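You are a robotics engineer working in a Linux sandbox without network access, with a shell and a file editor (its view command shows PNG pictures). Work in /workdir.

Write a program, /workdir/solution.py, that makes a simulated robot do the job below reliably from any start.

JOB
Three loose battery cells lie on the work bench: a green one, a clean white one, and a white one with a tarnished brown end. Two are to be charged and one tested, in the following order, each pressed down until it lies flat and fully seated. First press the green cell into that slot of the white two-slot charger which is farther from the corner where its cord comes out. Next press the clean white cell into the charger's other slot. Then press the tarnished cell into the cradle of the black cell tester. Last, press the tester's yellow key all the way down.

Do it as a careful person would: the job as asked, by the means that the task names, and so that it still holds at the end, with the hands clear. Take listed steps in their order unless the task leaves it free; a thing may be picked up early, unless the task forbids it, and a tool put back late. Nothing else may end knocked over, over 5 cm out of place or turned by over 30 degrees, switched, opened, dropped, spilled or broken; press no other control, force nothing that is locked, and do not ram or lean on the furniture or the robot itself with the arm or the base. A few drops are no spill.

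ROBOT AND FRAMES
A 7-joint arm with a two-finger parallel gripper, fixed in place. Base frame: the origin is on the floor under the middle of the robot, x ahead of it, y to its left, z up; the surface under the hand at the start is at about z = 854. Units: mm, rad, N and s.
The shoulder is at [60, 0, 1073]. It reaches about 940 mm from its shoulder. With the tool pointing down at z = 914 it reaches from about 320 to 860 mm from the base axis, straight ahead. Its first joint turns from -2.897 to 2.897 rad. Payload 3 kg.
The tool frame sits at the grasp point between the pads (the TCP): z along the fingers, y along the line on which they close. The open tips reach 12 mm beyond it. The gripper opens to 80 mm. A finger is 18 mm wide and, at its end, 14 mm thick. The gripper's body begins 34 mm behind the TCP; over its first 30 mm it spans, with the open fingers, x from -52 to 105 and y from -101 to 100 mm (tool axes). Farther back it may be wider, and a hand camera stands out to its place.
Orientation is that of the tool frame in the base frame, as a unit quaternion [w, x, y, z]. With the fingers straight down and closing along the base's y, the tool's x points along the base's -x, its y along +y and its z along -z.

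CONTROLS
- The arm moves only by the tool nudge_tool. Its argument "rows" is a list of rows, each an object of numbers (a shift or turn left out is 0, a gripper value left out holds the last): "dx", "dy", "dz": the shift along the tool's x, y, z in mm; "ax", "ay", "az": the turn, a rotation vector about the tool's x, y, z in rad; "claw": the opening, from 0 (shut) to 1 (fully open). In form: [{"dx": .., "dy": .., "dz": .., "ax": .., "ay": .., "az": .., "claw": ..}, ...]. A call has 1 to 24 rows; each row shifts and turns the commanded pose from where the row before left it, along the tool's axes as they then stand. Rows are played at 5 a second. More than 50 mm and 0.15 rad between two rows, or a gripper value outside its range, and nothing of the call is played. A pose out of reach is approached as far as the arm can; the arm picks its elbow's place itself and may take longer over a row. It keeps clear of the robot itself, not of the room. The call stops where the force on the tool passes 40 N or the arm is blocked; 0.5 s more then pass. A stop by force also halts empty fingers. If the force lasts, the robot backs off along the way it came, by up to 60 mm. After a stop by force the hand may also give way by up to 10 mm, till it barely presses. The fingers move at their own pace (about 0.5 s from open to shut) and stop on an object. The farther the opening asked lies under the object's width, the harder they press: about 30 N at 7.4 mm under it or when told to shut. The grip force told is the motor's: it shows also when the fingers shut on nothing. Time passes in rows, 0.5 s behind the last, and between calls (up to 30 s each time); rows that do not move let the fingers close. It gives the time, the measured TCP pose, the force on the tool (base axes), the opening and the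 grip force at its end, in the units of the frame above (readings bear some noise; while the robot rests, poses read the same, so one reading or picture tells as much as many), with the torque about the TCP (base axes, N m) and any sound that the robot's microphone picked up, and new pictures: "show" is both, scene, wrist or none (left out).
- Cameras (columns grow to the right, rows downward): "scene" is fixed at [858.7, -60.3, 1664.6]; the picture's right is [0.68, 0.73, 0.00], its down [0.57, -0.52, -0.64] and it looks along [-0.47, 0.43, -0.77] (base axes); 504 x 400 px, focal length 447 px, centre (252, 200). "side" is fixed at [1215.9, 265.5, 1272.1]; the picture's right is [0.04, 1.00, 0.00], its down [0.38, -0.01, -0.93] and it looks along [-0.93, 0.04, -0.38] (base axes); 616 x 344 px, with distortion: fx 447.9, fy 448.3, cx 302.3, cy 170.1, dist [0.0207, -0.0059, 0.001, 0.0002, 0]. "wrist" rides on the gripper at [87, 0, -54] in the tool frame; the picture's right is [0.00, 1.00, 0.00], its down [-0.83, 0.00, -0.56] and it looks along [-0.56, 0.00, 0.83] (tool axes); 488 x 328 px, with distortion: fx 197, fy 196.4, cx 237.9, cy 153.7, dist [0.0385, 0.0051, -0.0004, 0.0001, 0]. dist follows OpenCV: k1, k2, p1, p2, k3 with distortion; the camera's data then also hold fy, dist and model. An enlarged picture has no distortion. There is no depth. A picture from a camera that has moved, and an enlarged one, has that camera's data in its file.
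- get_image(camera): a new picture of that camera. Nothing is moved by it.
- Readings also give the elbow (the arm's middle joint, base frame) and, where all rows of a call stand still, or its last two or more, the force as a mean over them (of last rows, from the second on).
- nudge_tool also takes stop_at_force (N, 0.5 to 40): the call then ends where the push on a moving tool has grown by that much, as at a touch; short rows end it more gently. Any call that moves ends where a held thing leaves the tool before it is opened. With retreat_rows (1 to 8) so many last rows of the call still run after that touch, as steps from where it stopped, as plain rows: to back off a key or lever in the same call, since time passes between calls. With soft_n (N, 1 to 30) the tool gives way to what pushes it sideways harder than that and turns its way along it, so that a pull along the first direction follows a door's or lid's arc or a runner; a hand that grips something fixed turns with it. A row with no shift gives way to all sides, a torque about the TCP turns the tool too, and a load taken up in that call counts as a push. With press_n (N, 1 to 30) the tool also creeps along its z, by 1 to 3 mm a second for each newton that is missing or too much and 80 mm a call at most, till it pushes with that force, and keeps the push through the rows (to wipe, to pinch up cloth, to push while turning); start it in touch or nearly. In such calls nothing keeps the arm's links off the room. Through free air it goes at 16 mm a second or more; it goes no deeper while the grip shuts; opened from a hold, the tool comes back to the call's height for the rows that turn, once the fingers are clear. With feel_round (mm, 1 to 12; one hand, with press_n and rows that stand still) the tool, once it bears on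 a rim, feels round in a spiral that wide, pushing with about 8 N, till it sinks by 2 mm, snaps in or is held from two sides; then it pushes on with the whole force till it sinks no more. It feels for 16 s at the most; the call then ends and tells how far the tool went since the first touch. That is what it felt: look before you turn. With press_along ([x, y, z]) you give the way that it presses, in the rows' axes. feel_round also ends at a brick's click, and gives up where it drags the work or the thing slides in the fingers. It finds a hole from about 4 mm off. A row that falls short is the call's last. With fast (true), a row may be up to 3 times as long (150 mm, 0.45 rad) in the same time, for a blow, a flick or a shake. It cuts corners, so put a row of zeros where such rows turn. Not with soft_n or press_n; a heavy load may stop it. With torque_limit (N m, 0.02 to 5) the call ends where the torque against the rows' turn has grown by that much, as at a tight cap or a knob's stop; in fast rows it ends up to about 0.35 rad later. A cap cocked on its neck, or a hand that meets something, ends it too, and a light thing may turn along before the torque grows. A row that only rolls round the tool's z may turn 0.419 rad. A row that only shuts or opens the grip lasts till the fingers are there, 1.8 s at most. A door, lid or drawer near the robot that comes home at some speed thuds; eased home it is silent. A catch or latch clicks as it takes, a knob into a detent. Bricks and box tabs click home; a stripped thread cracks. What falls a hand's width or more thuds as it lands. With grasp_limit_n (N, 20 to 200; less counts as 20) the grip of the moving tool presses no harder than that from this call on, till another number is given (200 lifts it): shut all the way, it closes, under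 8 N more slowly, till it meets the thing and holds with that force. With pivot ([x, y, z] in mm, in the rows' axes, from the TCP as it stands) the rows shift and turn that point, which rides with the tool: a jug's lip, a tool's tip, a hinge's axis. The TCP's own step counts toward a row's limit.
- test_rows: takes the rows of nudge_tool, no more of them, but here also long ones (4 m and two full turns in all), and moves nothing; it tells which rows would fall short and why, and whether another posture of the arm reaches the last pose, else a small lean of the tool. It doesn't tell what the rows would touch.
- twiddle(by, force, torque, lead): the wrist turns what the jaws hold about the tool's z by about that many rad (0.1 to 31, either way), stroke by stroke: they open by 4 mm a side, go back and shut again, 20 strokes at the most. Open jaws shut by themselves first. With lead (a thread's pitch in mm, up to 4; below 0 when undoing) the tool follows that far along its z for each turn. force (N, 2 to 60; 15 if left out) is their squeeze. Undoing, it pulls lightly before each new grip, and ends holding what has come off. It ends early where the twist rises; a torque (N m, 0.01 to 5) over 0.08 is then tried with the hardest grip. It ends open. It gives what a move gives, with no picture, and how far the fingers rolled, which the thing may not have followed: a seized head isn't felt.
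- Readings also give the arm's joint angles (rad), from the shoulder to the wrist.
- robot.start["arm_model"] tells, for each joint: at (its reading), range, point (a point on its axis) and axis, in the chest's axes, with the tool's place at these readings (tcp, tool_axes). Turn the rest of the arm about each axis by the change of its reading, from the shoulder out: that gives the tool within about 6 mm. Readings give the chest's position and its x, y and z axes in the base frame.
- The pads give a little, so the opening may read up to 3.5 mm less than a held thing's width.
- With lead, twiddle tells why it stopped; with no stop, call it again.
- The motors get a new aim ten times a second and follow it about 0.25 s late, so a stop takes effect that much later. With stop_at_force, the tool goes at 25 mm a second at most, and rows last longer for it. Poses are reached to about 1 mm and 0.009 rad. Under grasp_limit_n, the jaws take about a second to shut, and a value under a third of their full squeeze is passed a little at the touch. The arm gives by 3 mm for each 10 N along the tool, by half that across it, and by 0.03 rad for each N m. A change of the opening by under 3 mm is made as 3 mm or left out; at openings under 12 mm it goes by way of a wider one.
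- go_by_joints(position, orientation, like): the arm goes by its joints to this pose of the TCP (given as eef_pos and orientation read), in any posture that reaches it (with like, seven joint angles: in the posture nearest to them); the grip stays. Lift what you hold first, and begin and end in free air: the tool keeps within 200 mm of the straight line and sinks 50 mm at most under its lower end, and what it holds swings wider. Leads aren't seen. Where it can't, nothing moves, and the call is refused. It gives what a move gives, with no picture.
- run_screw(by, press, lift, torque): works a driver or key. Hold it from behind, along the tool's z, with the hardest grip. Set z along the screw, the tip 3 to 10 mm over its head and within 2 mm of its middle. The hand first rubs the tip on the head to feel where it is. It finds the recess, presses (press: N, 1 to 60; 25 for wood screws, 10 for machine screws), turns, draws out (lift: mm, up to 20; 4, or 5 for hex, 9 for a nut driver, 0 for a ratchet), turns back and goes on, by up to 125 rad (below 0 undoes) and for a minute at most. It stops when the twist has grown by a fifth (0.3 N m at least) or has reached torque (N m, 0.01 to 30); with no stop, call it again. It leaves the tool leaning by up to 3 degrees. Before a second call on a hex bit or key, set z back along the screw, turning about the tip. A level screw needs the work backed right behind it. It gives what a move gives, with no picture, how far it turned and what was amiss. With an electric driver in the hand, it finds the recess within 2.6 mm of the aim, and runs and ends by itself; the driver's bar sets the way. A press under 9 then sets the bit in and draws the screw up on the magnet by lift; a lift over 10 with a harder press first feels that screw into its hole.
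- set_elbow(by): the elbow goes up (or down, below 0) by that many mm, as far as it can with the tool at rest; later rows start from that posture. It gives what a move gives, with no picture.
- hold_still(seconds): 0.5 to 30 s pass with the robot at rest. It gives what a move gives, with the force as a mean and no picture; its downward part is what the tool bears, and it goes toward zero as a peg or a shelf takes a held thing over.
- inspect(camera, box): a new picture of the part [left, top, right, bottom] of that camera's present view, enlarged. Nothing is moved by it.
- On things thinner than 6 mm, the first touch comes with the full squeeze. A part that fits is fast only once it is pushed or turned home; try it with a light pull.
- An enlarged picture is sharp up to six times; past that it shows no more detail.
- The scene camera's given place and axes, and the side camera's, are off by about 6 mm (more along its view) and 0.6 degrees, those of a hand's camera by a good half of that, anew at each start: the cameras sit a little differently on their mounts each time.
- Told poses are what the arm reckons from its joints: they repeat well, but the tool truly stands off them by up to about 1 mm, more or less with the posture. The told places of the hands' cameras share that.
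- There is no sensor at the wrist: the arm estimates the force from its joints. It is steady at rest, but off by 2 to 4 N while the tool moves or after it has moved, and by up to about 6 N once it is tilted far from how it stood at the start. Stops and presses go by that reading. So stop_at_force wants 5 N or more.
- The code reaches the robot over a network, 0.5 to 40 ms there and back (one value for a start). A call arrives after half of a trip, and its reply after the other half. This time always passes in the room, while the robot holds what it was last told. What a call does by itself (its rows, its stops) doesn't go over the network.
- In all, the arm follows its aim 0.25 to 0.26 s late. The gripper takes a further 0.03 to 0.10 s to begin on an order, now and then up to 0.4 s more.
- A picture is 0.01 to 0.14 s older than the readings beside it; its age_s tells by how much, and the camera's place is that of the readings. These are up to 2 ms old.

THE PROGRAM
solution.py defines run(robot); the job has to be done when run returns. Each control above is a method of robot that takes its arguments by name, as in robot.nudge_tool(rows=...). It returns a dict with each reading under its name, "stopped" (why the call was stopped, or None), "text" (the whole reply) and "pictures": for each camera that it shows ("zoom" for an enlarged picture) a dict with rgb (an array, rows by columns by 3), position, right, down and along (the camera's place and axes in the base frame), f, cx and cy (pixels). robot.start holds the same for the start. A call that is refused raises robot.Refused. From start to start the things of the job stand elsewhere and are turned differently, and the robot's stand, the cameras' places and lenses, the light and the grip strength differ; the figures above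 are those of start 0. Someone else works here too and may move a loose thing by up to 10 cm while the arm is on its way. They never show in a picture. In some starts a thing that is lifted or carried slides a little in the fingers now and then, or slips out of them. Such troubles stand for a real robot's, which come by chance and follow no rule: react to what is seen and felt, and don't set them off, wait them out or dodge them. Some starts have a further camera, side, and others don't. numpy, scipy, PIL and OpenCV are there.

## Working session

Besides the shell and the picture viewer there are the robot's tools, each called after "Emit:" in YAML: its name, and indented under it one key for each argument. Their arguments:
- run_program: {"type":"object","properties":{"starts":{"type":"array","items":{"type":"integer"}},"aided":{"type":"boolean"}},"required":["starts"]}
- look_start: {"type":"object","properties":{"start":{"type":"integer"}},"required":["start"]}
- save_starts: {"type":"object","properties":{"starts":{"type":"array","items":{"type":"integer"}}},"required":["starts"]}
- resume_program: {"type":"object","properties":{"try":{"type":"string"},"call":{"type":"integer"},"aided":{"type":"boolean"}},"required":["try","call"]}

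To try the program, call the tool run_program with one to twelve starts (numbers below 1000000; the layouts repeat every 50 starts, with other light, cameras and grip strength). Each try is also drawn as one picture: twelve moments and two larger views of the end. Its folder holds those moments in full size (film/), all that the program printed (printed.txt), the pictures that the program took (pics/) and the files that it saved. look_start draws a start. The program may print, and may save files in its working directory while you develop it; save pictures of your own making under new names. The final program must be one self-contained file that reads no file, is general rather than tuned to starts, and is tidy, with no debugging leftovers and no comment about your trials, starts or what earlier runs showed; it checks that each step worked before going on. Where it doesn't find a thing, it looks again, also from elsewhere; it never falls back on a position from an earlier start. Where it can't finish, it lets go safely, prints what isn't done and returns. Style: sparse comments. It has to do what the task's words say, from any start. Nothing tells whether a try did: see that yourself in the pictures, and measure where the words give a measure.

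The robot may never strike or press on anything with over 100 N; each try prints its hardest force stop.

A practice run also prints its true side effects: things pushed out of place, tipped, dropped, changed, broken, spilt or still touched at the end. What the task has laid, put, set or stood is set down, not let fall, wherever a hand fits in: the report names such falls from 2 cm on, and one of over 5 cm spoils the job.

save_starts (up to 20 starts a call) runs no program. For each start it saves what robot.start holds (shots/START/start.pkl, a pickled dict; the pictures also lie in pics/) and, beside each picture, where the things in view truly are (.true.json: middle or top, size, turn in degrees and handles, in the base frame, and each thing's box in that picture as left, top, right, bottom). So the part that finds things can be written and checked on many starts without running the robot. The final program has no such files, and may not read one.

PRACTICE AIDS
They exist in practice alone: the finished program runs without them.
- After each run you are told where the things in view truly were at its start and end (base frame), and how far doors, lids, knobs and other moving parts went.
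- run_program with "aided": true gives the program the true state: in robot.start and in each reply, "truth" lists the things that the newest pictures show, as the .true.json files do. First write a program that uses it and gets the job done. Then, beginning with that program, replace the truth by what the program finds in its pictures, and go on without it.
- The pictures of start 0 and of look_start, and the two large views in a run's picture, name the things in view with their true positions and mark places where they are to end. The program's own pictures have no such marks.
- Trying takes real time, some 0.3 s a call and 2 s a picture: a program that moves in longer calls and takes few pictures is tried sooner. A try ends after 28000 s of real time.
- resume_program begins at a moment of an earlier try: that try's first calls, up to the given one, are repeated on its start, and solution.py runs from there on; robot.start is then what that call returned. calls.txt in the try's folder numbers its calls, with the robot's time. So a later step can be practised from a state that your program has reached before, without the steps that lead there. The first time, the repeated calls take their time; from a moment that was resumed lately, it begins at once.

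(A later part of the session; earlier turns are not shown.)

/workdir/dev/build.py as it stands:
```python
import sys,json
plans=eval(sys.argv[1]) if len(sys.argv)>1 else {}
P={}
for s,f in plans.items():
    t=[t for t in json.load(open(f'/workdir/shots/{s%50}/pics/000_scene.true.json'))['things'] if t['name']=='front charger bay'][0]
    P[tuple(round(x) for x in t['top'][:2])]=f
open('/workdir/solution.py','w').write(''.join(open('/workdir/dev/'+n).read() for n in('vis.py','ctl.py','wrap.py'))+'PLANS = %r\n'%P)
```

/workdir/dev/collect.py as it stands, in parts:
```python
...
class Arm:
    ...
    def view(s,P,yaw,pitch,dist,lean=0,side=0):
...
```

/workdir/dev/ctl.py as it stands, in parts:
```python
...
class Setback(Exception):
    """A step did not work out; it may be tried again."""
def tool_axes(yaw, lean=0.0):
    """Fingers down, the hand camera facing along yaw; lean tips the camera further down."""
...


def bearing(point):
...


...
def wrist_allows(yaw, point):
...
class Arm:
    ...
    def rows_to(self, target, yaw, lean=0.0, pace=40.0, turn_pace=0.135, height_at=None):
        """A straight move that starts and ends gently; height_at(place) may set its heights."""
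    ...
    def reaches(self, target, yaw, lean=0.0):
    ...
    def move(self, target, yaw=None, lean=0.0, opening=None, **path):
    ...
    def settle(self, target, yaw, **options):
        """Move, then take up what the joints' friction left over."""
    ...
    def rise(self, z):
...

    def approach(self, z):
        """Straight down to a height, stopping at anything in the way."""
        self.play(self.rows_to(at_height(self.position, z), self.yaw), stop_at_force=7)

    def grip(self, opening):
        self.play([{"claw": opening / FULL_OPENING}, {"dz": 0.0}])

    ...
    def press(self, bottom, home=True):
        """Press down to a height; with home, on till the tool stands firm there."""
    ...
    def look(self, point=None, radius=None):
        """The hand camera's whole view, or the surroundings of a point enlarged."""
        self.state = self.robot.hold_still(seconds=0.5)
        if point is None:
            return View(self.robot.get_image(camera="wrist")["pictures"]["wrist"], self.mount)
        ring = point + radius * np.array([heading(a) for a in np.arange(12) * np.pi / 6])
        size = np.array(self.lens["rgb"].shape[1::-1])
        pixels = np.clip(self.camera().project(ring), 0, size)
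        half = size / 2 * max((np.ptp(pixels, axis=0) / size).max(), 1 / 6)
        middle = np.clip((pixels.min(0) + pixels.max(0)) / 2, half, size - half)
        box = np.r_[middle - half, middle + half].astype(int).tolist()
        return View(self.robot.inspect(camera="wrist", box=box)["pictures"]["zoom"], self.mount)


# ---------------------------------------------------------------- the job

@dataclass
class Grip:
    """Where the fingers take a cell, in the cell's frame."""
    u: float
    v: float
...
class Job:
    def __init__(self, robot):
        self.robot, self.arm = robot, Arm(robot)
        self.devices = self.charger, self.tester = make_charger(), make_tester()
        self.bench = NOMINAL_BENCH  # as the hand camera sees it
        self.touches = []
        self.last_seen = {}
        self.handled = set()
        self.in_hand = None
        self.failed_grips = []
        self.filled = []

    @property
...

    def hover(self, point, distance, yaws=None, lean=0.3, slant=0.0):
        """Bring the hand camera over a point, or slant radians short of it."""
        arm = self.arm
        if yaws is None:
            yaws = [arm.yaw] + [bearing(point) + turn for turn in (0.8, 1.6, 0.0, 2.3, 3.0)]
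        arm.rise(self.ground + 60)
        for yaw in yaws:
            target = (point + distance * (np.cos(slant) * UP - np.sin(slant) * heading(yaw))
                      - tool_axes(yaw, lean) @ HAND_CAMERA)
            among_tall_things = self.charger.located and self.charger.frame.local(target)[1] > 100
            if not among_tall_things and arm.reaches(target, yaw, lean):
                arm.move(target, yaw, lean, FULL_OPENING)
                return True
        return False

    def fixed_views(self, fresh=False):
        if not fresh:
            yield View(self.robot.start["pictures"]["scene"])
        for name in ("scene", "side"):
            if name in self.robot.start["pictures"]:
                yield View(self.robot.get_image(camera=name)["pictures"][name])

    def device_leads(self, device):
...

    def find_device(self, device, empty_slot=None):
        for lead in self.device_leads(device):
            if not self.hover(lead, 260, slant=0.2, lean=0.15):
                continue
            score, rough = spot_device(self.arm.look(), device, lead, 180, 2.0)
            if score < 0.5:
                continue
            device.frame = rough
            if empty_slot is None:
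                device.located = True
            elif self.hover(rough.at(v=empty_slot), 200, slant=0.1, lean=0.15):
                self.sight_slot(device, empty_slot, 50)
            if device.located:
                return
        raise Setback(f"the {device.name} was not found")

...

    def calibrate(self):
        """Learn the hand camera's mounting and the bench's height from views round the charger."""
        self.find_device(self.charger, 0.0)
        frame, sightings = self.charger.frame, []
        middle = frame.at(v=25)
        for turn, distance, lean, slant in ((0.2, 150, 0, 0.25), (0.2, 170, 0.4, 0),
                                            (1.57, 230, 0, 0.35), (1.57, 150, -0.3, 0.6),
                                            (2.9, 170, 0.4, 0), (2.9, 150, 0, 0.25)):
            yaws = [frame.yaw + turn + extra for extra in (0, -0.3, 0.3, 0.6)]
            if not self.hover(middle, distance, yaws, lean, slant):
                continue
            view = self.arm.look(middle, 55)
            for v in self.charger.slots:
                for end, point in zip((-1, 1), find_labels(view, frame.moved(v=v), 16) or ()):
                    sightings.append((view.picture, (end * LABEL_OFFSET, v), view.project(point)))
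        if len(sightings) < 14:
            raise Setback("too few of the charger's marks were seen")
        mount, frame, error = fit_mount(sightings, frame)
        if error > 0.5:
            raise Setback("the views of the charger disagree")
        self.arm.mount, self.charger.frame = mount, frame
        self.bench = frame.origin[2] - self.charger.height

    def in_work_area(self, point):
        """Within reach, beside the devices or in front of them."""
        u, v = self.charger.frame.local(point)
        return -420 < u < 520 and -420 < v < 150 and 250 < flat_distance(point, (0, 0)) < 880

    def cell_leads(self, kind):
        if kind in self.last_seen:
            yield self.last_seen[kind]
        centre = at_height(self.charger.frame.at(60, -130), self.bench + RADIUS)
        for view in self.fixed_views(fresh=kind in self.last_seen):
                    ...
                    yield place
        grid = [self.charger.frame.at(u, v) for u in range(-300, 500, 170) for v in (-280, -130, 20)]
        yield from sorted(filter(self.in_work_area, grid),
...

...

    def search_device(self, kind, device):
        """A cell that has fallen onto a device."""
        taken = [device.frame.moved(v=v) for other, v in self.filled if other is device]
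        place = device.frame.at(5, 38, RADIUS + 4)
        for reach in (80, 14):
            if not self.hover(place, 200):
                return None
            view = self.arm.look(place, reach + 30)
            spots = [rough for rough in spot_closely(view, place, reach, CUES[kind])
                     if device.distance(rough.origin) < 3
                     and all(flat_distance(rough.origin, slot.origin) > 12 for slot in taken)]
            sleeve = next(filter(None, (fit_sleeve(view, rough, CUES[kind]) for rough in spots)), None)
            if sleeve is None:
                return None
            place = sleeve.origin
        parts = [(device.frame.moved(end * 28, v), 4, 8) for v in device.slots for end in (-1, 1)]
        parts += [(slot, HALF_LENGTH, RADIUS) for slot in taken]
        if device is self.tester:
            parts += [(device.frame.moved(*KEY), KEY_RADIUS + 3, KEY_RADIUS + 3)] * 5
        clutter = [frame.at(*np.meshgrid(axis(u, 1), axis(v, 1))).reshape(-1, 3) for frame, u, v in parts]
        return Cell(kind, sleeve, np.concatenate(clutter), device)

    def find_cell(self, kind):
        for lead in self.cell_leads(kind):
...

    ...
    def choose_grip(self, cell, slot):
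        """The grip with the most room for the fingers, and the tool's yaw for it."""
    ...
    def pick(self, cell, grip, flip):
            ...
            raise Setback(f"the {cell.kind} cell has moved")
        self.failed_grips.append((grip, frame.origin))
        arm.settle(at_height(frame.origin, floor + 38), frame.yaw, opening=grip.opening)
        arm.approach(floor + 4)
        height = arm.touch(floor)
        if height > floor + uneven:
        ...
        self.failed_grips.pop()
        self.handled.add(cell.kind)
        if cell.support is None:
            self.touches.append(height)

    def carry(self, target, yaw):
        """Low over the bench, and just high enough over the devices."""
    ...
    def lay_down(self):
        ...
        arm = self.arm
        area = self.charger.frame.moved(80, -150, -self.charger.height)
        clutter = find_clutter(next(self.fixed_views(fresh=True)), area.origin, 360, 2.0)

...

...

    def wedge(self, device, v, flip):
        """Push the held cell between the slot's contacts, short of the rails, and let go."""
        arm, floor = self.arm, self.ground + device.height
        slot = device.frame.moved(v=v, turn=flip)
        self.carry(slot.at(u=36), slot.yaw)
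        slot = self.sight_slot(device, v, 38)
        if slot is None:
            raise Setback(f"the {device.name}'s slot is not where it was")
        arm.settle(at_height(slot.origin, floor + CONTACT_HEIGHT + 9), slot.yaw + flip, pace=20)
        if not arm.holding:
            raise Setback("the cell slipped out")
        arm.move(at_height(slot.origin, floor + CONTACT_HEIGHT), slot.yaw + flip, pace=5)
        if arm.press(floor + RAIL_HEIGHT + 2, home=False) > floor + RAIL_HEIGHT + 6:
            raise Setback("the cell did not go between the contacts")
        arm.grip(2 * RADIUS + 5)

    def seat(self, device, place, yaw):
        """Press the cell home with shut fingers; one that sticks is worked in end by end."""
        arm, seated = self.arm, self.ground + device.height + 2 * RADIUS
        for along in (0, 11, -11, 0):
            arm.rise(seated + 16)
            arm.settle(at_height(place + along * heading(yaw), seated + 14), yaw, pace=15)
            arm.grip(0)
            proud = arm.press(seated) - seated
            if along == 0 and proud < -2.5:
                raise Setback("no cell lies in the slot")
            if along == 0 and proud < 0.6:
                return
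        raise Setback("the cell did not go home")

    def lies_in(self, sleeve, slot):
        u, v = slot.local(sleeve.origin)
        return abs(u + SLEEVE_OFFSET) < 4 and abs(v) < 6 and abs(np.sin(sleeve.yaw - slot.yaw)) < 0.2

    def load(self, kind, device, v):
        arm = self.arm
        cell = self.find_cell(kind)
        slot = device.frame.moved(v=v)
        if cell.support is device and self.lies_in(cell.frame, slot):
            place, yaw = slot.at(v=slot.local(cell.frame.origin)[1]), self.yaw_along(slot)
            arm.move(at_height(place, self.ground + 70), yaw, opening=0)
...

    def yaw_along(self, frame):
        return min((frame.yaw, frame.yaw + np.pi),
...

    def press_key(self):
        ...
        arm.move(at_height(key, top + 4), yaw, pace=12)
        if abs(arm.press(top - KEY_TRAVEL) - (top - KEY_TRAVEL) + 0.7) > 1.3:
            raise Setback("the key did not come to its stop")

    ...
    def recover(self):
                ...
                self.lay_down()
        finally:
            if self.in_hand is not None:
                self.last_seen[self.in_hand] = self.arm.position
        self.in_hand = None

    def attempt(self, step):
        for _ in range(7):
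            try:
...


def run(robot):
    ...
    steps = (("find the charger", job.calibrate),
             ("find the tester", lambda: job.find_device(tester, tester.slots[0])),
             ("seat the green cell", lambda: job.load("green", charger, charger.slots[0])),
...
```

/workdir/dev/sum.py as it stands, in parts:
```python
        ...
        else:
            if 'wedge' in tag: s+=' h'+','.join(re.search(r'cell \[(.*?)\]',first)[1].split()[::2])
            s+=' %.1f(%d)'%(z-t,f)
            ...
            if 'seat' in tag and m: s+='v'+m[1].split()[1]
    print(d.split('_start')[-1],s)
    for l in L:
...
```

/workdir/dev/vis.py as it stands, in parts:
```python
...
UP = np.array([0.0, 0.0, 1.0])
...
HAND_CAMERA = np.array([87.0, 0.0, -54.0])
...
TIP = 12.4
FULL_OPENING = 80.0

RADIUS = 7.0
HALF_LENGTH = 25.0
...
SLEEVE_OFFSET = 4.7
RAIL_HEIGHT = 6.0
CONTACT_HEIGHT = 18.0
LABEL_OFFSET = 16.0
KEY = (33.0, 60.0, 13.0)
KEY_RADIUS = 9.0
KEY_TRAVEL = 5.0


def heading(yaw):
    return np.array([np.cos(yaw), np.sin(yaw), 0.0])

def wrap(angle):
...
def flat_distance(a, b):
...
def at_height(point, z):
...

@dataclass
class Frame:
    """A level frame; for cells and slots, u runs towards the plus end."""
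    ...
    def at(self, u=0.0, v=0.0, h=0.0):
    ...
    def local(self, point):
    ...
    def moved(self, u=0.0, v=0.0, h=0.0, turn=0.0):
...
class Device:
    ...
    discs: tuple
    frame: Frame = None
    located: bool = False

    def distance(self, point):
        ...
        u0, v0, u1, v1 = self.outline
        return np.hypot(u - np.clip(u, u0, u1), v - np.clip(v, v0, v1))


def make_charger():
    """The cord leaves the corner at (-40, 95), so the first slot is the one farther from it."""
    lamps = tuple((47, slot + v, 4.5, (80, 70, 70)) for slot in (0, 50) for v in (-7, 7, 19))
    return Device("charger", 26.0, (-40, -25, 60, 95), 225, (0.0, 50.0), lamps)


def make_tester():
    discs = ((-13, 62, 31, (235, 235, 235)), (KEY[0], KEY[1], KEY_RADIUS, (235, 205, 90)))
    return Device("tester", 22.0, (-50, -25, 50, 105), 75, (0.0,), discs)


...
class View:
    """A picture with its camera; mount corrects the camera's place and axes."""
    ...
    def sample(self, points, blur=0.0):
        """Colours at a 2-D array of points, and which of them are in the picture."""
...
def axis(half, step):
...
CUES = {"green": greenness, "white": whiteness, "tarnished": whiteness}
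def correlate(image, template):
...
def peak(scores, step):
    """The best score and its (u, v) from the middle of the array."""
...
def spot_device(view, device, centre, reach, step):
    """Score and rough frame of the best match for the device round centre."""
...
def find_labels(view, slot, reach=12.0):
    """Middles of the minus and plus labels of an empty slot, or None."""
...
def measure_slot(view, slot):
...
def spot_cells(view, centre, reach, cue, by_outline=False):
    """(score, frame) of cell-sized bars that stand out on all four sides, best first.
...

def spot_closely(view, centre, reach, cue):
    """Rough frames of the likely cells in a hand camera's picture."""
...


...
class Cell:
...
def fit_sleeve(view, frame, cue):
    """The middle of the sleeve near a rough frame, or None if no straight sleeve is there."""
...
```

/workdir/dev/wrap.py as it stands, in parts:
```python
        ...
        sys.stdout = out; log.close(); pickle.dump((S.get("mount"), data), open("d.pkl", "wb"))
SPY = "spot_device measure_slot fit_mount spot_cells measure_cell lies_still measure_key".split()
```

```bash
cd /workdir && cat > dev/trk.py <<'E'


def edge_pattern(view, tool, x, half_y, half_z, step):
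    """Edge directions on the plane of a held cell's near end, x along the tool from the TCP."""
    position, axes = tool
    y, z = np.meshgrid(axis(half_y, step), axis(half_z, step) + TIP - RADIUS - 1)
    rgb, _ = view.sample(position + np.dstack([np.full_like(y, x), y, z]) @ axes.T)
    light = cv2.GaussianBlur(np.log(rgb + 20), (0, 0), 0.2 / step)
    slope_z, slope_y = np.gradient(light, step, axis=(0, 1))
    doubled = ((slope_y + 1j * slope_z) ** 2).mean(-1)
    doubled /= abs(doubled) + EPS
    return np.dstack([doubled.real, doubled.imag])


def measure_slide(before, after):
    """How far a held cell's near end has slid along the tool's x and z, or None."""
    step, matches = 0.125, []
    template = edge_pattern(*before, HALF_LENGTH, 7.8, 9.5, step)
    for dx in axis(9, 0.25):
        image = edge_pattern(*after, HALF_LENGTH + dx, 8.8, 18.5, step)
        score, _, dz = peak(correlate(image, template), step)
        matches.append((score, dx, dz))
    score, dx, dz = max(matches)
    return score, dx, dz
EPS=0.01
E
cat > dev/t8.py <<'E'
import sys,glob,pickle,time
exec(open('/workdir/dev/vis.py').read()+open('/workdir/dev/trk.py').read())
if len(sys.argv)>1: EPS=float(sys.argv[1])
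np.set_printoptions(precision=1,suppress=True)
M=pickle.load(open('/workdir/dev/M.pkl','rb'))
def pose(e):
    p=e['pic'];A=np.column_stack([p[k] for k in('right','down','along')])
    if 'q' in e: return np.array(e['pos']),Rotation.from_quat(np.roll(e['q'],-1)).as_matrix()
    print(e.keys())
def tr(e):
    p,R=pose(e);c=min([t for t in e['truth'] if t['name'].endswith(' cell')],key=lambda t:np.linalg.norm(t['centre']-p));return (R.T@(c['centre']-p))[::2]
pairs=[]
for d in sorted(glob.glob('/workdir/runs/00[678]_*')):
    D=pickle.load(open(d+'/d.pkl','rb'));s=int(d.split('start')[1])
    if '006' in d: m=M[s];m=m[0] if isinstance(m,tuple) else m
    else: (m,_),D=D
    ref=None
    for e in D:
        if e['tag'].startswith('grip') or (e['tag']=='insert/pick/look' and e['pic']['f']>300): ref=e
        elif ref is not None and (e['tag'].startswith('hover') or e['tag']=='insert/look'): pairs.append((s,m,ref,e));ref=None
for i,(s,m,a,b) in enumerate(pairs):
    t0=time.time();r=measure_slide((View(a['pic'],m),pose(a)),(View(b['pic'],m),pose(b)))
    print('%2d sc %.2f dx %5.2f dz %5.2f true %-12s'%(s,*r,tr(b)-tr(a)),end='\n' if i%3==2 else ' | ')
print(time.time()-t0,a['pic']['f'])
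E
python3 dev/t8.py
```

```text
 1 sc 0.37 dx  0.00 dz  1.26 true [0.4 1.8]    |  1 sc 0.46 dx -0.75 dz  0.87 true [-1.1 -0.2]  |  1 sc 0.35 dx  0.25 dz -0.55 true [-0.2 -0.7] 
 2 sc 0.44 dx -2.75 dz  2.15 true [-1.5 -0.5]  |  2 sc 0.47 dx -1.25 dz  2.60 true [-0.5  1. ]  |  2 sc 0.46 dx  0.25 dz  1.69 true [-1.3  2.6] 
 3 sc 0.46 dx -0.75 dz  0.03 true [-0.1 -0.6]  |  3 sc 0.46 dx -0.25 dz  0.24 true [ 0.  -0.4]  |  3 sc 0.36 dx -0.25 dz  0.72 true [0.6 1.5]   
 4 sc 0.36 dx -1.50 dz  5.91 true [1.  3.9]    |  4 sc 0.30 dx  0.25 dz  1.49 true [-0.2  2.5]  |  4 sc 0.36 dx -0.50 dz  0.50 true [0.7 0.8]   
 5 sc 0.41 dx -0.50 dz  0.51 true [-0.5 -0.3]  |  5 sc 0.27 dx  0.25 dz -0.65 true [-0.9 -0.6]  |  5 sc 0.45 dx  1.00 dz -0.90 true [-0.  -0.3] 
 6 sc 0.44 dx -1.00 dz  1.13 true [-0.6 -0.6]  |  6 sc 0.42 dx -2.00 dz  0.73 true [-0.8 -0.6]  |  6 sc 0.41 dx -0.25 dz  0.13 true [ 0.1 -0.1] 
 7 sc 0.42 dx -0.75 dz  0.38 true [0.2 0. ]    |  7 sc 0.24 dx -9.00 dz  6.51 true [0.9 2.3]    |  7 sc 0.40 dx  0.50 dz -0.25 true [ 0.2 -0.3] 
10 sc 0.43 dx -1.00 dz  0.88 true [-0.5  0.3]  | 10 sc 0.27 dx -0.50 dz  0.87 true [-0.4  0.7]  | 10 sc 0.39 dx  0.00 dz  0.23 true [0.2 0.1]   
11 sc 0.44 dx -0.50 dz  0.48 true [-0.2  0.9]  | 11 sc 0.39 dx -0.75 dz  0.76 true [-0.6  0.8]  | 11 sc 0.35 dx -0.75 dz  1.00 true [-0.9  0.6] 
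12 sc 0.46 dx -1.25 dz  1.13 true [1.  0.2]    | 12 sc 0.38 dx -2.75 dz  2.12 true [-0.8 -0.9]  | 12 sc 0.40 dx -0.25 dz -0.23 true [ 0.3 -0.7] 
13 sc 0.43 dx -0.50 dz  0.51 true [-0.7  0. ]  | 13 sc 0.42 dx -1.50 dz  0.89 true [-1.2 -0.3]  | 13 sc 0.36 dx -1.00 dz  0.42 true [-1.1  0.1] 
 8 sc 0.41 dx -1.75 dz  3.00 true [1.1 1.9]    |  8 sc 0.33 dx -1.25 dz  3.36 true [-0.7  1.5]  |  8 sc 0.40 dx  0.25 dz  3.83 true [-1.5  4.1] 
 9 sc 0.40 dx -0.50 dz  0.66 true [ 0.2 -0.9]  |  9 sc 0.29 dx  0.50 dz -0.23 true [ 0.8 -0.6]  |  9 sc 0.38 dx -0.75 dz  0.79 true [1.3 0.1]   
0.6051607131958008 804.3
```

```bash
cd /workdir && cat > dev/trk.py <<'E'


def edge_pattern(view, tool, x, half_y, half_z, step):
    position, axes = tool
    y, z = np.meshgrid(axis(half_y, step), axis(half_z, step) + TIP - RADIUS - 1)
    rgb, _ = view.sample(position + np.dstack([np.full_like(y, x), y, z]) @ axes.T)
    light = cv2.GaussianBlur(np.log(rgb + 20), (0, 0), 0.2 / step)
    slope_z, slope_y = np.gradient(light, step, axis=(0, 1))
    doubled = ((slope_y + 1j * slope_z) ** 2).mean(-1)
    doubled /= abs(doubled) + EPS
    pattern = np.dstack([np.minimum(doubled.real, 0), doubled.imag])
    return cv2.GaussianBlur(pattern, (0, 0), 0.2 / step)


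def measure_slide(before, after):
    step = 0.125
    template = edge_pattern(*before, HALF_LENGTH, 7.5, 9.5, step)
    image = edge_pattern(*after, HALF_LENGTH, 8.2, 18.5, step)
    S = correlate(image, template)
    score, _, dz = peak(S, step)
    p = S.max(1); zs = axis(9, step)
    return score, p[abs(zs - dz) > 2].max(), dz
EPS=0.01
E
sed -i "s/sc %.2f dx/sc %.2f 2nd/" dev/t8.py; python3 dev/t8.py 0.01
```

```text
 1 sc 0.45 2nd  0.27 dz  1.24 true [0.4 1.8]    |  1 sc 0.52 2nd  0.21 dz  0.13 true [-1.1 -0.2]  |  1 sc 0.49 2nd  0.26 dz -0.36 true [-0.2 -0.7] 
 2 sc 0.47 2nd  0.33 dz -0.23 true [-1.5 -0.5]  |  2 sc 0.49 2nd  0.25 dz  1.43 true [-0.5  1. ]  |  2 sc 0.56 2nd  0.32 dz  1.94 true [-1.3  2.6] 
 3 sc 0.51 2nd  0.22 dz -0.73 true [-0.1 -0.6]  |  3 sc 0.50 2nd  0.24 dz -0.04 true [ 0.  -0.4]  |  3 sc 0.49 2nd  0.25 dz  0.40 true [0.6 1.5]   
 4 sc 0.43 2nd  0.28 dz  4.37 true [1.  3.9]    |  4 sc 0.39 2nd  0.26 dz  1.75 true [-0.2  2.5]  |  4 sc 0.46 2nd  0.26 dz -0.06 true [0.7 0.8]   
 5 sc 0.45 2nd  0.21 dz  0.02 true [-0.5 -0.3]  |  5 sc 0.42 2nd  0.27 dz -0.41 true [-0.9 -0.6]  |  5 sc 0.48 2nd  0.27 dz -0.06 true [-0.  -0.3] 
 6 sc 0.50 2nd  0.31 dz  0.22 true [-0.6 -0.6]  |  6 sc 0.46 2nd  0.24 dz -1.00 true [-0.8 -0.6]  |  6 sc 0.46 2nd  0.28 dz -0.17 true [ 0.1 -0.1] 
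 7 sc 0.50 2nd  0.25 dz -0.28 true [0.2 0. ]    |  7 sc 0.28 2nd  0.18 dz  1.91 true [0.9 2.3]    |  7 sc 0.52 2nd  0.25 dz  0.15 true [ 0.2 -0.3] 
10 sc 0.48 2nd  0.28 dz  0.02 true [-0.5  0.3]  | 10 sc 0.34 2nd  0.23 dz  0.47 true [-0.4  0.7]  | 10 sc 0.47 2nd  0.27 dz  0.15 true [0.2 0.1]   
11 sc 0.53 2nd  0.24 dz -0.00 true [-0.2  0.9]  | 11 sc 0.47 2nd  0.24 dz  0.03 true [-0.6  0.8]  | 11 sc 0.48 2nd  0.24 dz  0.28 true [-0.9  0.6] 
12 sc 0.50 2nd  0.29 dz -0.09 true [1.  0.2]    | 12 sc 0.39 2nd  0.23 dz -0.35 true [-0.8 -0.9]  | 12 sc 0.51 2nd  0.29 dz -0.50 true [ 0.3 -0.7] 
13 sc 0.50 2nd  0.25 dz  0.01 true [-0.7  0. ]  | 13 sc 0.48 2nd  0.25 dz -0.50 true [-1.2 -0.3]  | 13 sc 0.49 2nd  0.23 dz -0.50 true [-1.1  0.1] 
 8 sc 0.48 2nd  0.25 dz  1.47 true [1.1 1.9]    |  8 sc 0.43 2nd  0.28 dz  2.14 true [-0.7  1.5]  |  8 sc 0.49 2nd  0.24 dz  4.07 true [-1.5  4.1] 
 9 sc 0.47 2nd  0.17 dz  0.17 true [ 0.2 -0.9]  |  9 sc 0.36 2nd  0.15 dz  0.22 true [ 0.8 -0.6]  |  9 sc 0.50 2nd  0.29 dz  0.02 true [1.3 0.1]   
0.011280298233032227 804.3
```

```bash
cd /workdir && cat > dev/t9.py <<'E'
import sys,glob,pickle,time
exec(open('/workdir/dev/vis.py').read())
np.set_printoptions(precision=1,suppress=True)
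from collections import defaultdict
R=defaultdict(list)
for d in sorted(glob.glob('/workdir/runs/010_*')+glob.glob('/workdir/runs/008_start9')+glob.glob('/workdir/runs/008_start13')):
    (m,_),D=pickle.load(open(d+'/d.pkl','rb'))
    for e in D:
        if e['pic']['f']>250 or 'pick' in e['tag']: continue
        v=View(e['pic'],m);T=e['truth']
        for nm,dev in(('front charger bay',make_charger()),('tester cradle',make_tester())):
            t=[t for t in T if t['name']==nm]
            if not t: continue
            F=Frame(np.array(t[0]['top']),np.radians(t[0]['yaw']));dev.frame=F
            if flat_distance(v.position,F.at(v=35))>130: continue
            n=sum(dev.distance(np.array(c['centre']))<1 for c in T if c['name'].endswith(' cell'))
            s,f=spot_device(v,dev,F.at(v=35),180,2.0)
            R[nm,n].append((s,flat_distance(f.origin,F.origin),abs(np.degrees(wrap(f.yaw-F.yaw)))))
for k,a in sorted(R.items()):
    a=np.array(a);print(k,len(a),'score min %.2f med %.2f'%(a[:,0].min(),np.median(a[:,0])),'err',np.sort(a[:,1])[-4:],'yaw',np.sort(a[:,2])[-4:])
E
python3 dev/t9.py; awk '/INJ/{n++} n>=1' runs/010_start17/log.txt | grep -B4 -A5 "needs a better" | grep -v "  >" | sed -E 's/load\///; s/push\/shift//' | cut -c1-170
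```

```text
('front charger bay', np.int64(0)) 9 score min 0.83 med 0.88 err [1.3 1.6 1.9 2.1] yaw [1. 2. 2. 2.]
('front charger bay', np.int64(1)) 6 score min 0.71 med 0.81 err [1.  1.  1.4 2. ] yaw [1. 1. 1. 2.]
('front charger bay', np.int64(2)) 17 score min 0.50 med 0.75 err [2.6 3.2 3.4 5.4] yaw [3. 3. 3. 4.]
('tester cradle', np.int64(0)) 16 score min 0.56 med 0.83 err [1.7 1.7 2.4 2.7] yaw [2. 2. 2. 4.]
('tester cradle', np.int64(1)) 2 score min 0.77 med 0.78 err [0.6 0.9] yaw [0. 1.]
209 pick/touch/ 186.7 [429.6, 492.9, 899.1] [-1.5, -2.4, 12.6] 21.3 2.4 cell [ 4.5 -0.2  6.1] t13 slot [432.0, 489.0] c[0.  1.4] t[-4.4  1.2] 
210 pick/touch/ 187.6 [429.6, 492.8, 899.1] [-0.1, -0.4, 5.6] 21.3 0.8 cell [ 4.4 -0.3  6.1] t13 slot [432.0, 489.0] c[0.  1.4] t[-4.3  1.1] 
211 pick/shift 188.3 [429.6, 492.8, 899.1] [-0.2, -0.3, 5.4] 21.3 1.0 cell [ 4.4 -0.3  6.1] t13 slot [432.0, 489.0] c[0.  1.4] t[-4.3  1.1] 
212 pick/grip 189.4 [429.7, 493.0, 899.1] [0.0, 0.2, 5.1] 12.9 39.5 cell [ 4.5 -0.1  6.1] t14 slot [434.0, 491.0] c[-0.  -1.4] t[-4.5 -1.5] 
Setback: the green cell needs a better grip
214 recover/lay_down/carry/move 190.8 [429.2, 492.9, 921.0] [2.0, -0.3, -2.4] 12.9 40.1 cell [ 4.7 -0.5  6. ] t13 slot [434.0, 491.0] c[-0.  -1.4] t[-4.8 -1.9] 
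215 recover/lay_down/carry/move 192.6 [372.5, 419.4, 909.1] [1.9, 1.9, -0.6] 12.9 39.9 cell [ 4.2 -0.2  6.1] t13 
216 recover/lay_down/approach 194.3 [372.6, 419.7, 877.5] [0.8, 0.5, -1.0] 12.9 40.5 cell [4.3 0.2 5.5] t14 
217 recover/lay_down/touch/ 195.2 [373.0, 419.4, 873.3] [1.2, -0.7, 0.2] 12.9 39.8 cell [ 4.7 -0.4  6.3] t14 
218 recover/lay_down/touch/ 196.2 [372.9, 419.7, 872.9] [1.1, -1.4, 7.2] 12.9 40.0 cell [ 4.9 -0.2  5.9] t13 
--
729 pick/touch/ 641.3 [480.6, 523.8, 899.1] [1.1, 0.5, 11.8] 21.3 0.7 cell [3.7 0.4 6.1] t13 slot [481.0, 520.0] c[0.8 2.1] t[-2.9  2.5] 
730 pick/touch/ 642.2 [480.5, 523.8, 899.2] [2.2, 1.8, 6.6] 21.3 0.1 cell [3.7 0.3 6.2] t13 slot [481.0, 520.0] c[0.8 2.1] t[-3.   2.4] 
731 pick/shift 643.0 [480.5, 523.7, 899.2] [2.4, 2.3, 4.6] 21.0 0.1 cell [3.7 0.2 6.2] t13 slot [481.0, 520.0] c[0.8 2.1] t[-2.9  2.4] 
732 pick/grip 644.1 [480.1, 523.6, 899.2] [2.5, 1.5, 4.8] 12.9 40.3 cell [3.2 0.6 6.2] t13 slot [483.0, 522.0] c[-0.  -1.4] t[-3.2 -0.9] 
Setback: the white cell needs a better grip
734 recover/lay_down/carry/move 645.5 [479.6, 523.6, 920.1] [2.2, 0.9, -1.6] 12.9 40.2 cell [3.5 0.2 6.1] t13 slot [483.0, 522.0] c[-0.  -1.4] t[-3.6 -1.2] 
735 recover/lay_down/carry/move 647.8 [402.1, 398.1, 909.2] [2.0, 0.2, 0.0] 12.9 39.9 cell [ 3.6 -0.3  6.2] t13 
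736 recover/lay_down/approach 649.6 [401.7, 398.3, 876.9] [0.8, 1.1, 1.4] 12.9 39.6 cell [3.2 0.2 5.9] t13 
737 recover/lay_down/touch/ 650.5 [401.9, 398.5, 873.0] [1.0, 0.4, 1.2] 12.9 40.1 cell [3.2 0.5 6. ] t13 
738 recover/lay_down/touch/ 651.4 [402.1, 398.5, 873.0] [-0.6, -1.9, 10.5] 12.9 40.5 cell [3.9 0.  6. ] t13 
--
999 pick/touch/ 893.7 [580.0, 335.2, 895.0] [-2.4, -2.1, 13.3] 21.3 0.1 cell [ 3.7 -0.4  6. ] t13 slot [581.0, 331.0] c[0.1 2.8] t[-3.6  2.5] 
1000 pick/touch/ 894.6 [580.0, 335.2, 895.0] [2.5, 1.0, 4.0] 21.3 0.0 cell [ 3.7 -0.4  6. ] t13 slot [581.0, 331.0] c[0.1 2.8] t[-3.6  2.5] 
1001 pick/shift 895.4 [580.0, 335.2, 895.0] [2.4, 1.3, 3.8] 21.3 0.1 cell [ 3.7 -0.4  6. ] t13 slot [581.0, 331.0] c[0.1 2.8] t[-3.6  2.5] 
1002 pick/grip 896.5 [579.7, 334.9, 895.0] [2.1, 1.3, 5.1] 12.9 39.4 cell [3.7 0.6 6. ] t13 slot [581.0, 331.0] c[0.1 1.4] t[-3.6  2. ] 
Setback: the tarnished cell needs a better grip
1004 recover/lay_down/carry/move 898.0 [578.9, 334.9, 920.6] [1.7, 0.8, -0.9] 12.9 40.3 cell [ 3.6 -0.7  5.6] t13 slot [581.0, 331.0] c[-0.6  2.2] t[-4.2  1.5] 
1005 recover/lay_down/carry/move 899.9 [547.4, 241.1, 909.8] [2.4, 1.0, 0.0] 12.9 39.9 cell [ 3.5 -0.   5.8] t13 
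1006 recover/lay_down/approach 901.7 [547.5, 241.3, 876.3] [2.3, 0.4, 1.2] 12.9 39.8 cell [3.6 0.1 6.3] t13 
1007 recover/lay_down/touch/ 902.6 [547.6, 241.1, 873.0] [1.2, 1.0, 1.6] 12.9 39.7 cell [3.4 0.1 6. ] t13 
1008 recover/lay_down/touch/ 903.5 [547.6, 241.3, 872.5] [-1.1, 0.8, 10.0] 12.9 40.5 cell [3.5 0.2 5.5] t12 
```

```bash
cd /workdir && python3 - <<'E'
s=open('dev/vis.py').read()
a=s.index('def spot_closely');b=s.index('@dataclass\nclass Cell')
s=s[:a]+'''def spot_closely(view, centre, reach, cue, on_device=False):
    """Rough frames of the likely cells in a hand camera's picture."""
    frames = []
    if cue is greenness or not on_device:
        frames = [frame for score, frame in spot_cells(view, centre, reach, cue) if score > 0.13]
    for score, frame in spot_cells(view, centre, reach, cue, by_outline=True):
        if score > 0.16 and all(flat_distance(frame.origin, f.origin) > 12 for f in frames):
            frames.append(frame)
    return frames


'''+s[b:]
s+='''

def lies_in(sleeve, slot):
    u, v = slot.local(sleeve.origin)
    return abs(u + SLEEVE_OFFSET) < 6 and abs(v) < 7 and abs(np.sin(sleeve.yaw - slot.yaw)) < 0.2


def end_pattern(view, position, axes):
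    """The crosswise edges on the plane of a held cell's near end; rows run along the fingers."""
    y, z = np.meshgrid(axis(8.25, END_STEP), axis(18.5, END_STEP) + TIP - RADIUS - 1)
    rgb, _ = view.sample(position + np.dstack([np.full_like(y, HALF_LENGTH), y, z]) @ axes.T)
    light = cv2.GaussianBlur(np.log(rgb + 20), (0, 0), 1.6)
    slope_z, slope_y = np.gradient(light, END_STEP, axis=(0, 1))
    edges = ((slope_y + 1j * slope_z) ** 2).mean(-1)  # squaring drops the sign of the contrast
    edges /= abs(edges) + 0.01
    return cv2.GaussianBlur(np.dstack([np.minimum(edges.real, 0), edges.imag]), (0, 0), 1.6)


def measure_slide(before, after):
    """How far the held cell's near end has moved towards the finger tips."""
    reach = round(9 / END_STEP)
    return peak(correlate(after, before[reach:-reach, 6:-6]), END_STEP)[2]
'''
s=s.replace("KEY_TRAVEL = 5.0\n","KEY_TRAVEL = 5.0\n\nEND_STEP = 0.125\nTRIES = 10\n")
s=s.replace("FULL_OPENING = 80.0\n","FULL_OPENING = 80.0\nOUTWARD_GIVE = 0.8\n")
s=s.replace("CONTACT_HEIGHT = 18.0\n","CONTACT_HEIGHT = 18.0\nTHROAT_HEIGHT = 11.5\n")
open('dev/vis.py','w').write(s)

c=open('dev/ctl.py').read()
def sub(a,b,new):
    global c
    i=c.index(a);j=c.index(b,i);c=c[:i]+new+c[j:]
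sub('    def approach(self','    def grip(self','''    def approach(self, z):
        """Straight down to a height, or to anything in the way."""
        rows = self.rows_to(at_height(self.position, z), self.yaw)
        self.state = self.robot.nudge_tool(rows=rows, stop_at_force=7)

''')
c=c.replace('''["zoom"], self.mount)

''','''["zoom"], self.mount)

    def look_at_held(self):
        view = self.look(self.position + self.axes @ (HALF_LENGTH, 0, TIP - RADIUS), 22)
        if not self.holding:
            raise Setback("the cell slipped out")
        return end_pattern(view, self.position, self.axes)

''',1)
sub('    def hover(self','    def fixed_views','''    def hover(self, point, distance, yaws=None, lean=0.3, slant=0.0):
        """Bring the hand camera over a point, or slant radians short of it."""
        def target(yaw):
            return (point + distance * (np.cos(slant) * UP - np.sin(slant) * heading(yaw))
                    - tool_axes(yaw, lean) @ HAND_CAMERA)

        arm = self.arm
        if yaws is None:
            yaws = [arm.yaw] + [bearing(point) + turn for turn in (0.8, 1.6, 0.0, 2.3, 3.0)]
        if self.site is not None:  # tall things stand behind the devices
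            yaws.sort(key=lambda yaw: max(self.site.local(target(yaw))[1], 85))
        arm.rise(self.ground + 60)
        for yaw in yaws:
            if arm.reaches(target(yaw), yaw, lean):
                arm.move(target(yaw), yaw, lean, FULL_OPENING)
                return True
        return False

''')
sub('    def find_device(self','    def calibrate','''    def find_device(self, device):
        """The first time, a match counts only if the labels in its slot bear it out."""
        for lead in self.device_leads(device):
            if not self.hover(lead, 260, lean=0.15, slant=0.2):
                continue
            score, frame = spot_device(self.arm.look(), device, lead, 180, 2.0)
            if score < 0.55:
                continue
            if device.frame is None:
                self.hover(frame.origin, 200, lean=0.15, slant=0.1)
                frame = measure_slot(self.arm.look(frame.origin, 50), frame)
            if frame is not None:
                device.frame, device.located = frame, True
                return
        raise Setback(f"the {device.name} was not found")

''')
c=c.replace("self.find_device(self.charger, 0.0)","self.find_device(self.charger)").replace("job.find_device(tester, tester.slots[0])","job.find_device(tester)")
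c=c.replace("self.arm.mount, self.charger.frame = mount, frame","self.arm.mount, self.charger.frame, self.site = mount, frame, frame")
c=c.replace("        self.touches = []\n","        self.site = None  # the charger's frame, as first measured\n        self.touches = []\n")
c=c.replace("u, v = self.charger.frame.local(point)","u, v = self.site.local(point)").replace("self.charger.frame.at(60, -130)","self.site.at(60, -130)").replace("[self.charger.frame.at(u, v) for","[self.site.at(u, v) for").replace("area = self.charger.frame.moved(","area = self.site.moved(")
sub('    def search_device(self','    def find_cell','''    def search_device(self, kind, device):
        """A cell that has fallen onto a device, or sticks in its slot."""
        if not device.located:
            self.find_device(device)
        taken = [device.frame.moved(v=v) for v in device.filled]
        free = [device.frame.moved(v=v) for v in device.slots if v not in device.filled]
        middle = device.frame.at(5, 38, RADIUS + 4)
        self.hover(middle, 200)
        view = self.arm.look(middle, 100)
        spots = [rough for rough in spot_closely(view, middle, 80, CUES[kind], on_device=True)
                 if device.distance(rough.origin) < 3
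                 and all(flat_distance(rough.origin, slot.origin) > 12 for slot in taken)]
        spots += [slot.moved(-SLEEVE_OFFSET, h=RADIUS + 4) for slot in free
                  if find_labels(view, slot) is None]
        for rough in spots:
            self.hover(rough.origin, 200)
            sleeve = fit_sleeve(self.arm.look(rough.origin, 45), rough, CUES[kind])
            if sleeve is not None:
                return Cell(kind, sleeve, device.raised_parts(), device)
        return None

''')
c=c.replace("        self.filled = []\n","        self.jammed = False\n")
c=c.replace('''        self.failed_grips.append((grip, frame.origin))
''','''        self.failed_grips.append((grip, frame.origin))
        if cell.support:
            cell.support.located = False
''')
c=c.replace('''        self.handled.add(cell.kind)
        if cell.support is None:''','''        self.handled.add(cell.kind)
        self.in_hand, self.jammed = cell.kind, False
        if cell.support is None:''')
sub('    def wedge(self','    def yaw_along','''    def wedge(self, device, v, flip):
        """Push the held cell between the slot's contacts, short of the rails, and let go."""
        arm, floor = self.arm, self.ground + device.height
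        gripped = arm.look_at_held()
        slot = device.frame.moved(v=v)
        self.carry(slot.moved(turn=flip).at(36), slot.yaw + flip)
        slot = measure_slot(arm.look(slot.origin, 38), slot)
        if slot is None:
            device.located = False
            raise Setback(f"the {device.name}'s slot is not where it was")
        device.frame, yaw = slot.moved(v=-v), slot.yaw + flip
        aim = slot.origin - OUTWARD_GIVE * heading(bearing(slot.origin))
        arm.settle(at_height(aim, floor + CONTACT_HEIGHT + 9), yaw, pace=20)
        carried = arm.look_at_held()
        if not -3 < measure_slide(gripped, carried) < 5.5:
            raise Setback("the cell has slid too far in the fingers")
        arm.move(at_height(aim, floor + CONTACT_HEIGHT), yaw, pace=5)
        arm.press(floor + THROAT_HEIGHT, home=False)
        if abs(measure_slide(carried, arm.look_at_held())) > 2:
            raise Setback("the cell does not enter level")
        if arm.press(floor + RAIL_HEIGHT + 2, home=False) > floor + THROAT_HEIGHT + 2:
            raise Setback("the cell did not go between the contacts")
        arm.grip(2 * RADIUS + 5)

    def seat(self, device, place, yaw):
        """Press the cell home with shut fingers; their height then tells whether it is."""
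        arm, seated = self.arm, self.ground + device.height + 2 * RADIUS
        arm.rise(seated + 16)
        arm.settle(at_height(place, seated + 14), yaw, pace=15)
        arm.grip(0)
        proud = arm.press(seated) - seated
        if not -2.5 < proud < 1.1:
            device.located, self.jammed = False, proud > 4
            raise Setback("the cell did not go home")

    def load(self, kind, device, v):
        arm = self.arm
        if not device.located:
            self.find_device(device)
        cell = self.find_cell(kind)
        slot = device.frame.moved(v=v)
        if cell.support is device and lies_in(cell.frame, slot) and not self.jammed:
            place, yaw = cell.frame.origin + SLEEVE_OFFSET * heading(slot.yaw), self.yaw_along(slot)
            arm.move(at_height(place, self.ground + 70), yaw, opening=0)
        else:
            grip, flip = self.choose_grip(cell, slot)
            self.pick(cell, grip, flip)
            if cell.support or not grip.central or not wrist_allows(slot.yaw + flip, slot.origin):
                raise Setback(f"the {kind} cell has to be laid down for a better grip")
            self.wedge(device, v, flip)
            slot, place, yaw = device.frame.moved(v=v), arm.position, arm.yaw
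        self.seat(device, place, yaw)
        self.hover(slot.origin, 160, lean=0.15, slant=0.1)
        if find_labels(arm.look(slot.origin, 50), slot):
            raise Setback(f"the {kind} cell does not cover its slot")
        self.in_hand = None
        device.filled += (v,)

''')
c=c.replace('''        if abs(arm.press(top - KEY_TRAVEL) - (top - KEY_TRAVEL) + 0.7) > 1.3:''','''        if not KEY_TRAVEL - 0.9 < top - arm.press(top - KEY_TRAVEL) < KEY_TRAVEL + 2:''')
c=c.replace("for _ in range(7):","for _ in range(TRIES):")
open('dev/ctl.py','w').write(c)

s=open('dev/vis.py').read()
s=s.replace('''    frame: Frame = None
    located: bool = False
''','''    key: tuple = None
    frame: Frame = None
    located: bool = False
    filled: tuple = ()
''')
s=s.replace('''v - np.clip(v, v0, v1))
''','''v - np.clip(v, v0, v1))

    def raised_parts(self):
        """Points that fingers should keep off; those of the key lie densest."""
        parts = [(end * (HALF_LENGTH + 3), v, 4, 8, 1) for v in self.slots for end in (-1, 1)]
        parts += [(0, v, HALF_LENGTH, RADIUS, 1) for v in self.filled]
        if self.key:
            parts.append((*self.key[:2], KEY_RADIUS + 3, KEY_RADIUS + 3, 0.3))
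        grids = [self.frame.at(*np.meshgrid(u + axis(half_u, step), v + axis(half_v, step)))
                 for u, v, half_u, half_v, step in parts]
        return np.concatenate([grid.reshape(-1, 3) for grid in grids])
''')
s=s.replace("75, (0.0,), discs)","75, (0.0,), discs, KEY)")
open('dev/vis.py','w').write(s)
w=open('dev/wrap.py').read()
w=w.replace("lies_still measure_key","lies_still measure_key measure_slide")
w=w.replace('''    finally:
        sys.stdout''','''    finally:
        print("END", [(t["foot_top_z"], t["tilt"]) for t in (data[-1]["truth"] if data else []) if t["name"].endswith(" cell")])
        sys.stdout''')
open('dev/wrap.py','w').write(w)
m=open('dev/sum.py').read()
m=m.replace("if 'wedge' in tag: s+=","if 'wedge' in tag and 'h' not in s.split('|')[-1]: s+=")
m=m.replace("    print(d.split('_start')[-1],s)","    print(d.split('_start')[-1],s,'\\n     slides',[round(float(l.split()[-1]),1) for l in L if '> measure_slide' in l],[l for l in L if l.startswith('END')])")
m=m.replace("l[:170]","l[:90]")
open('dev/sum.py','w').write(m)
E
python3 dev/build.py "{16:[('drop','settle',1)]*3,17:[('axial',5),('axial',-4),('axial',3)],19:[('axial',-3),('axial',3.5),('axial',-6)],21:[('drop','settle',.5)]*3,22:[('drop','carry',.9)]*3}" && python3 -c "import solution"
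```

```text
(no output)
```

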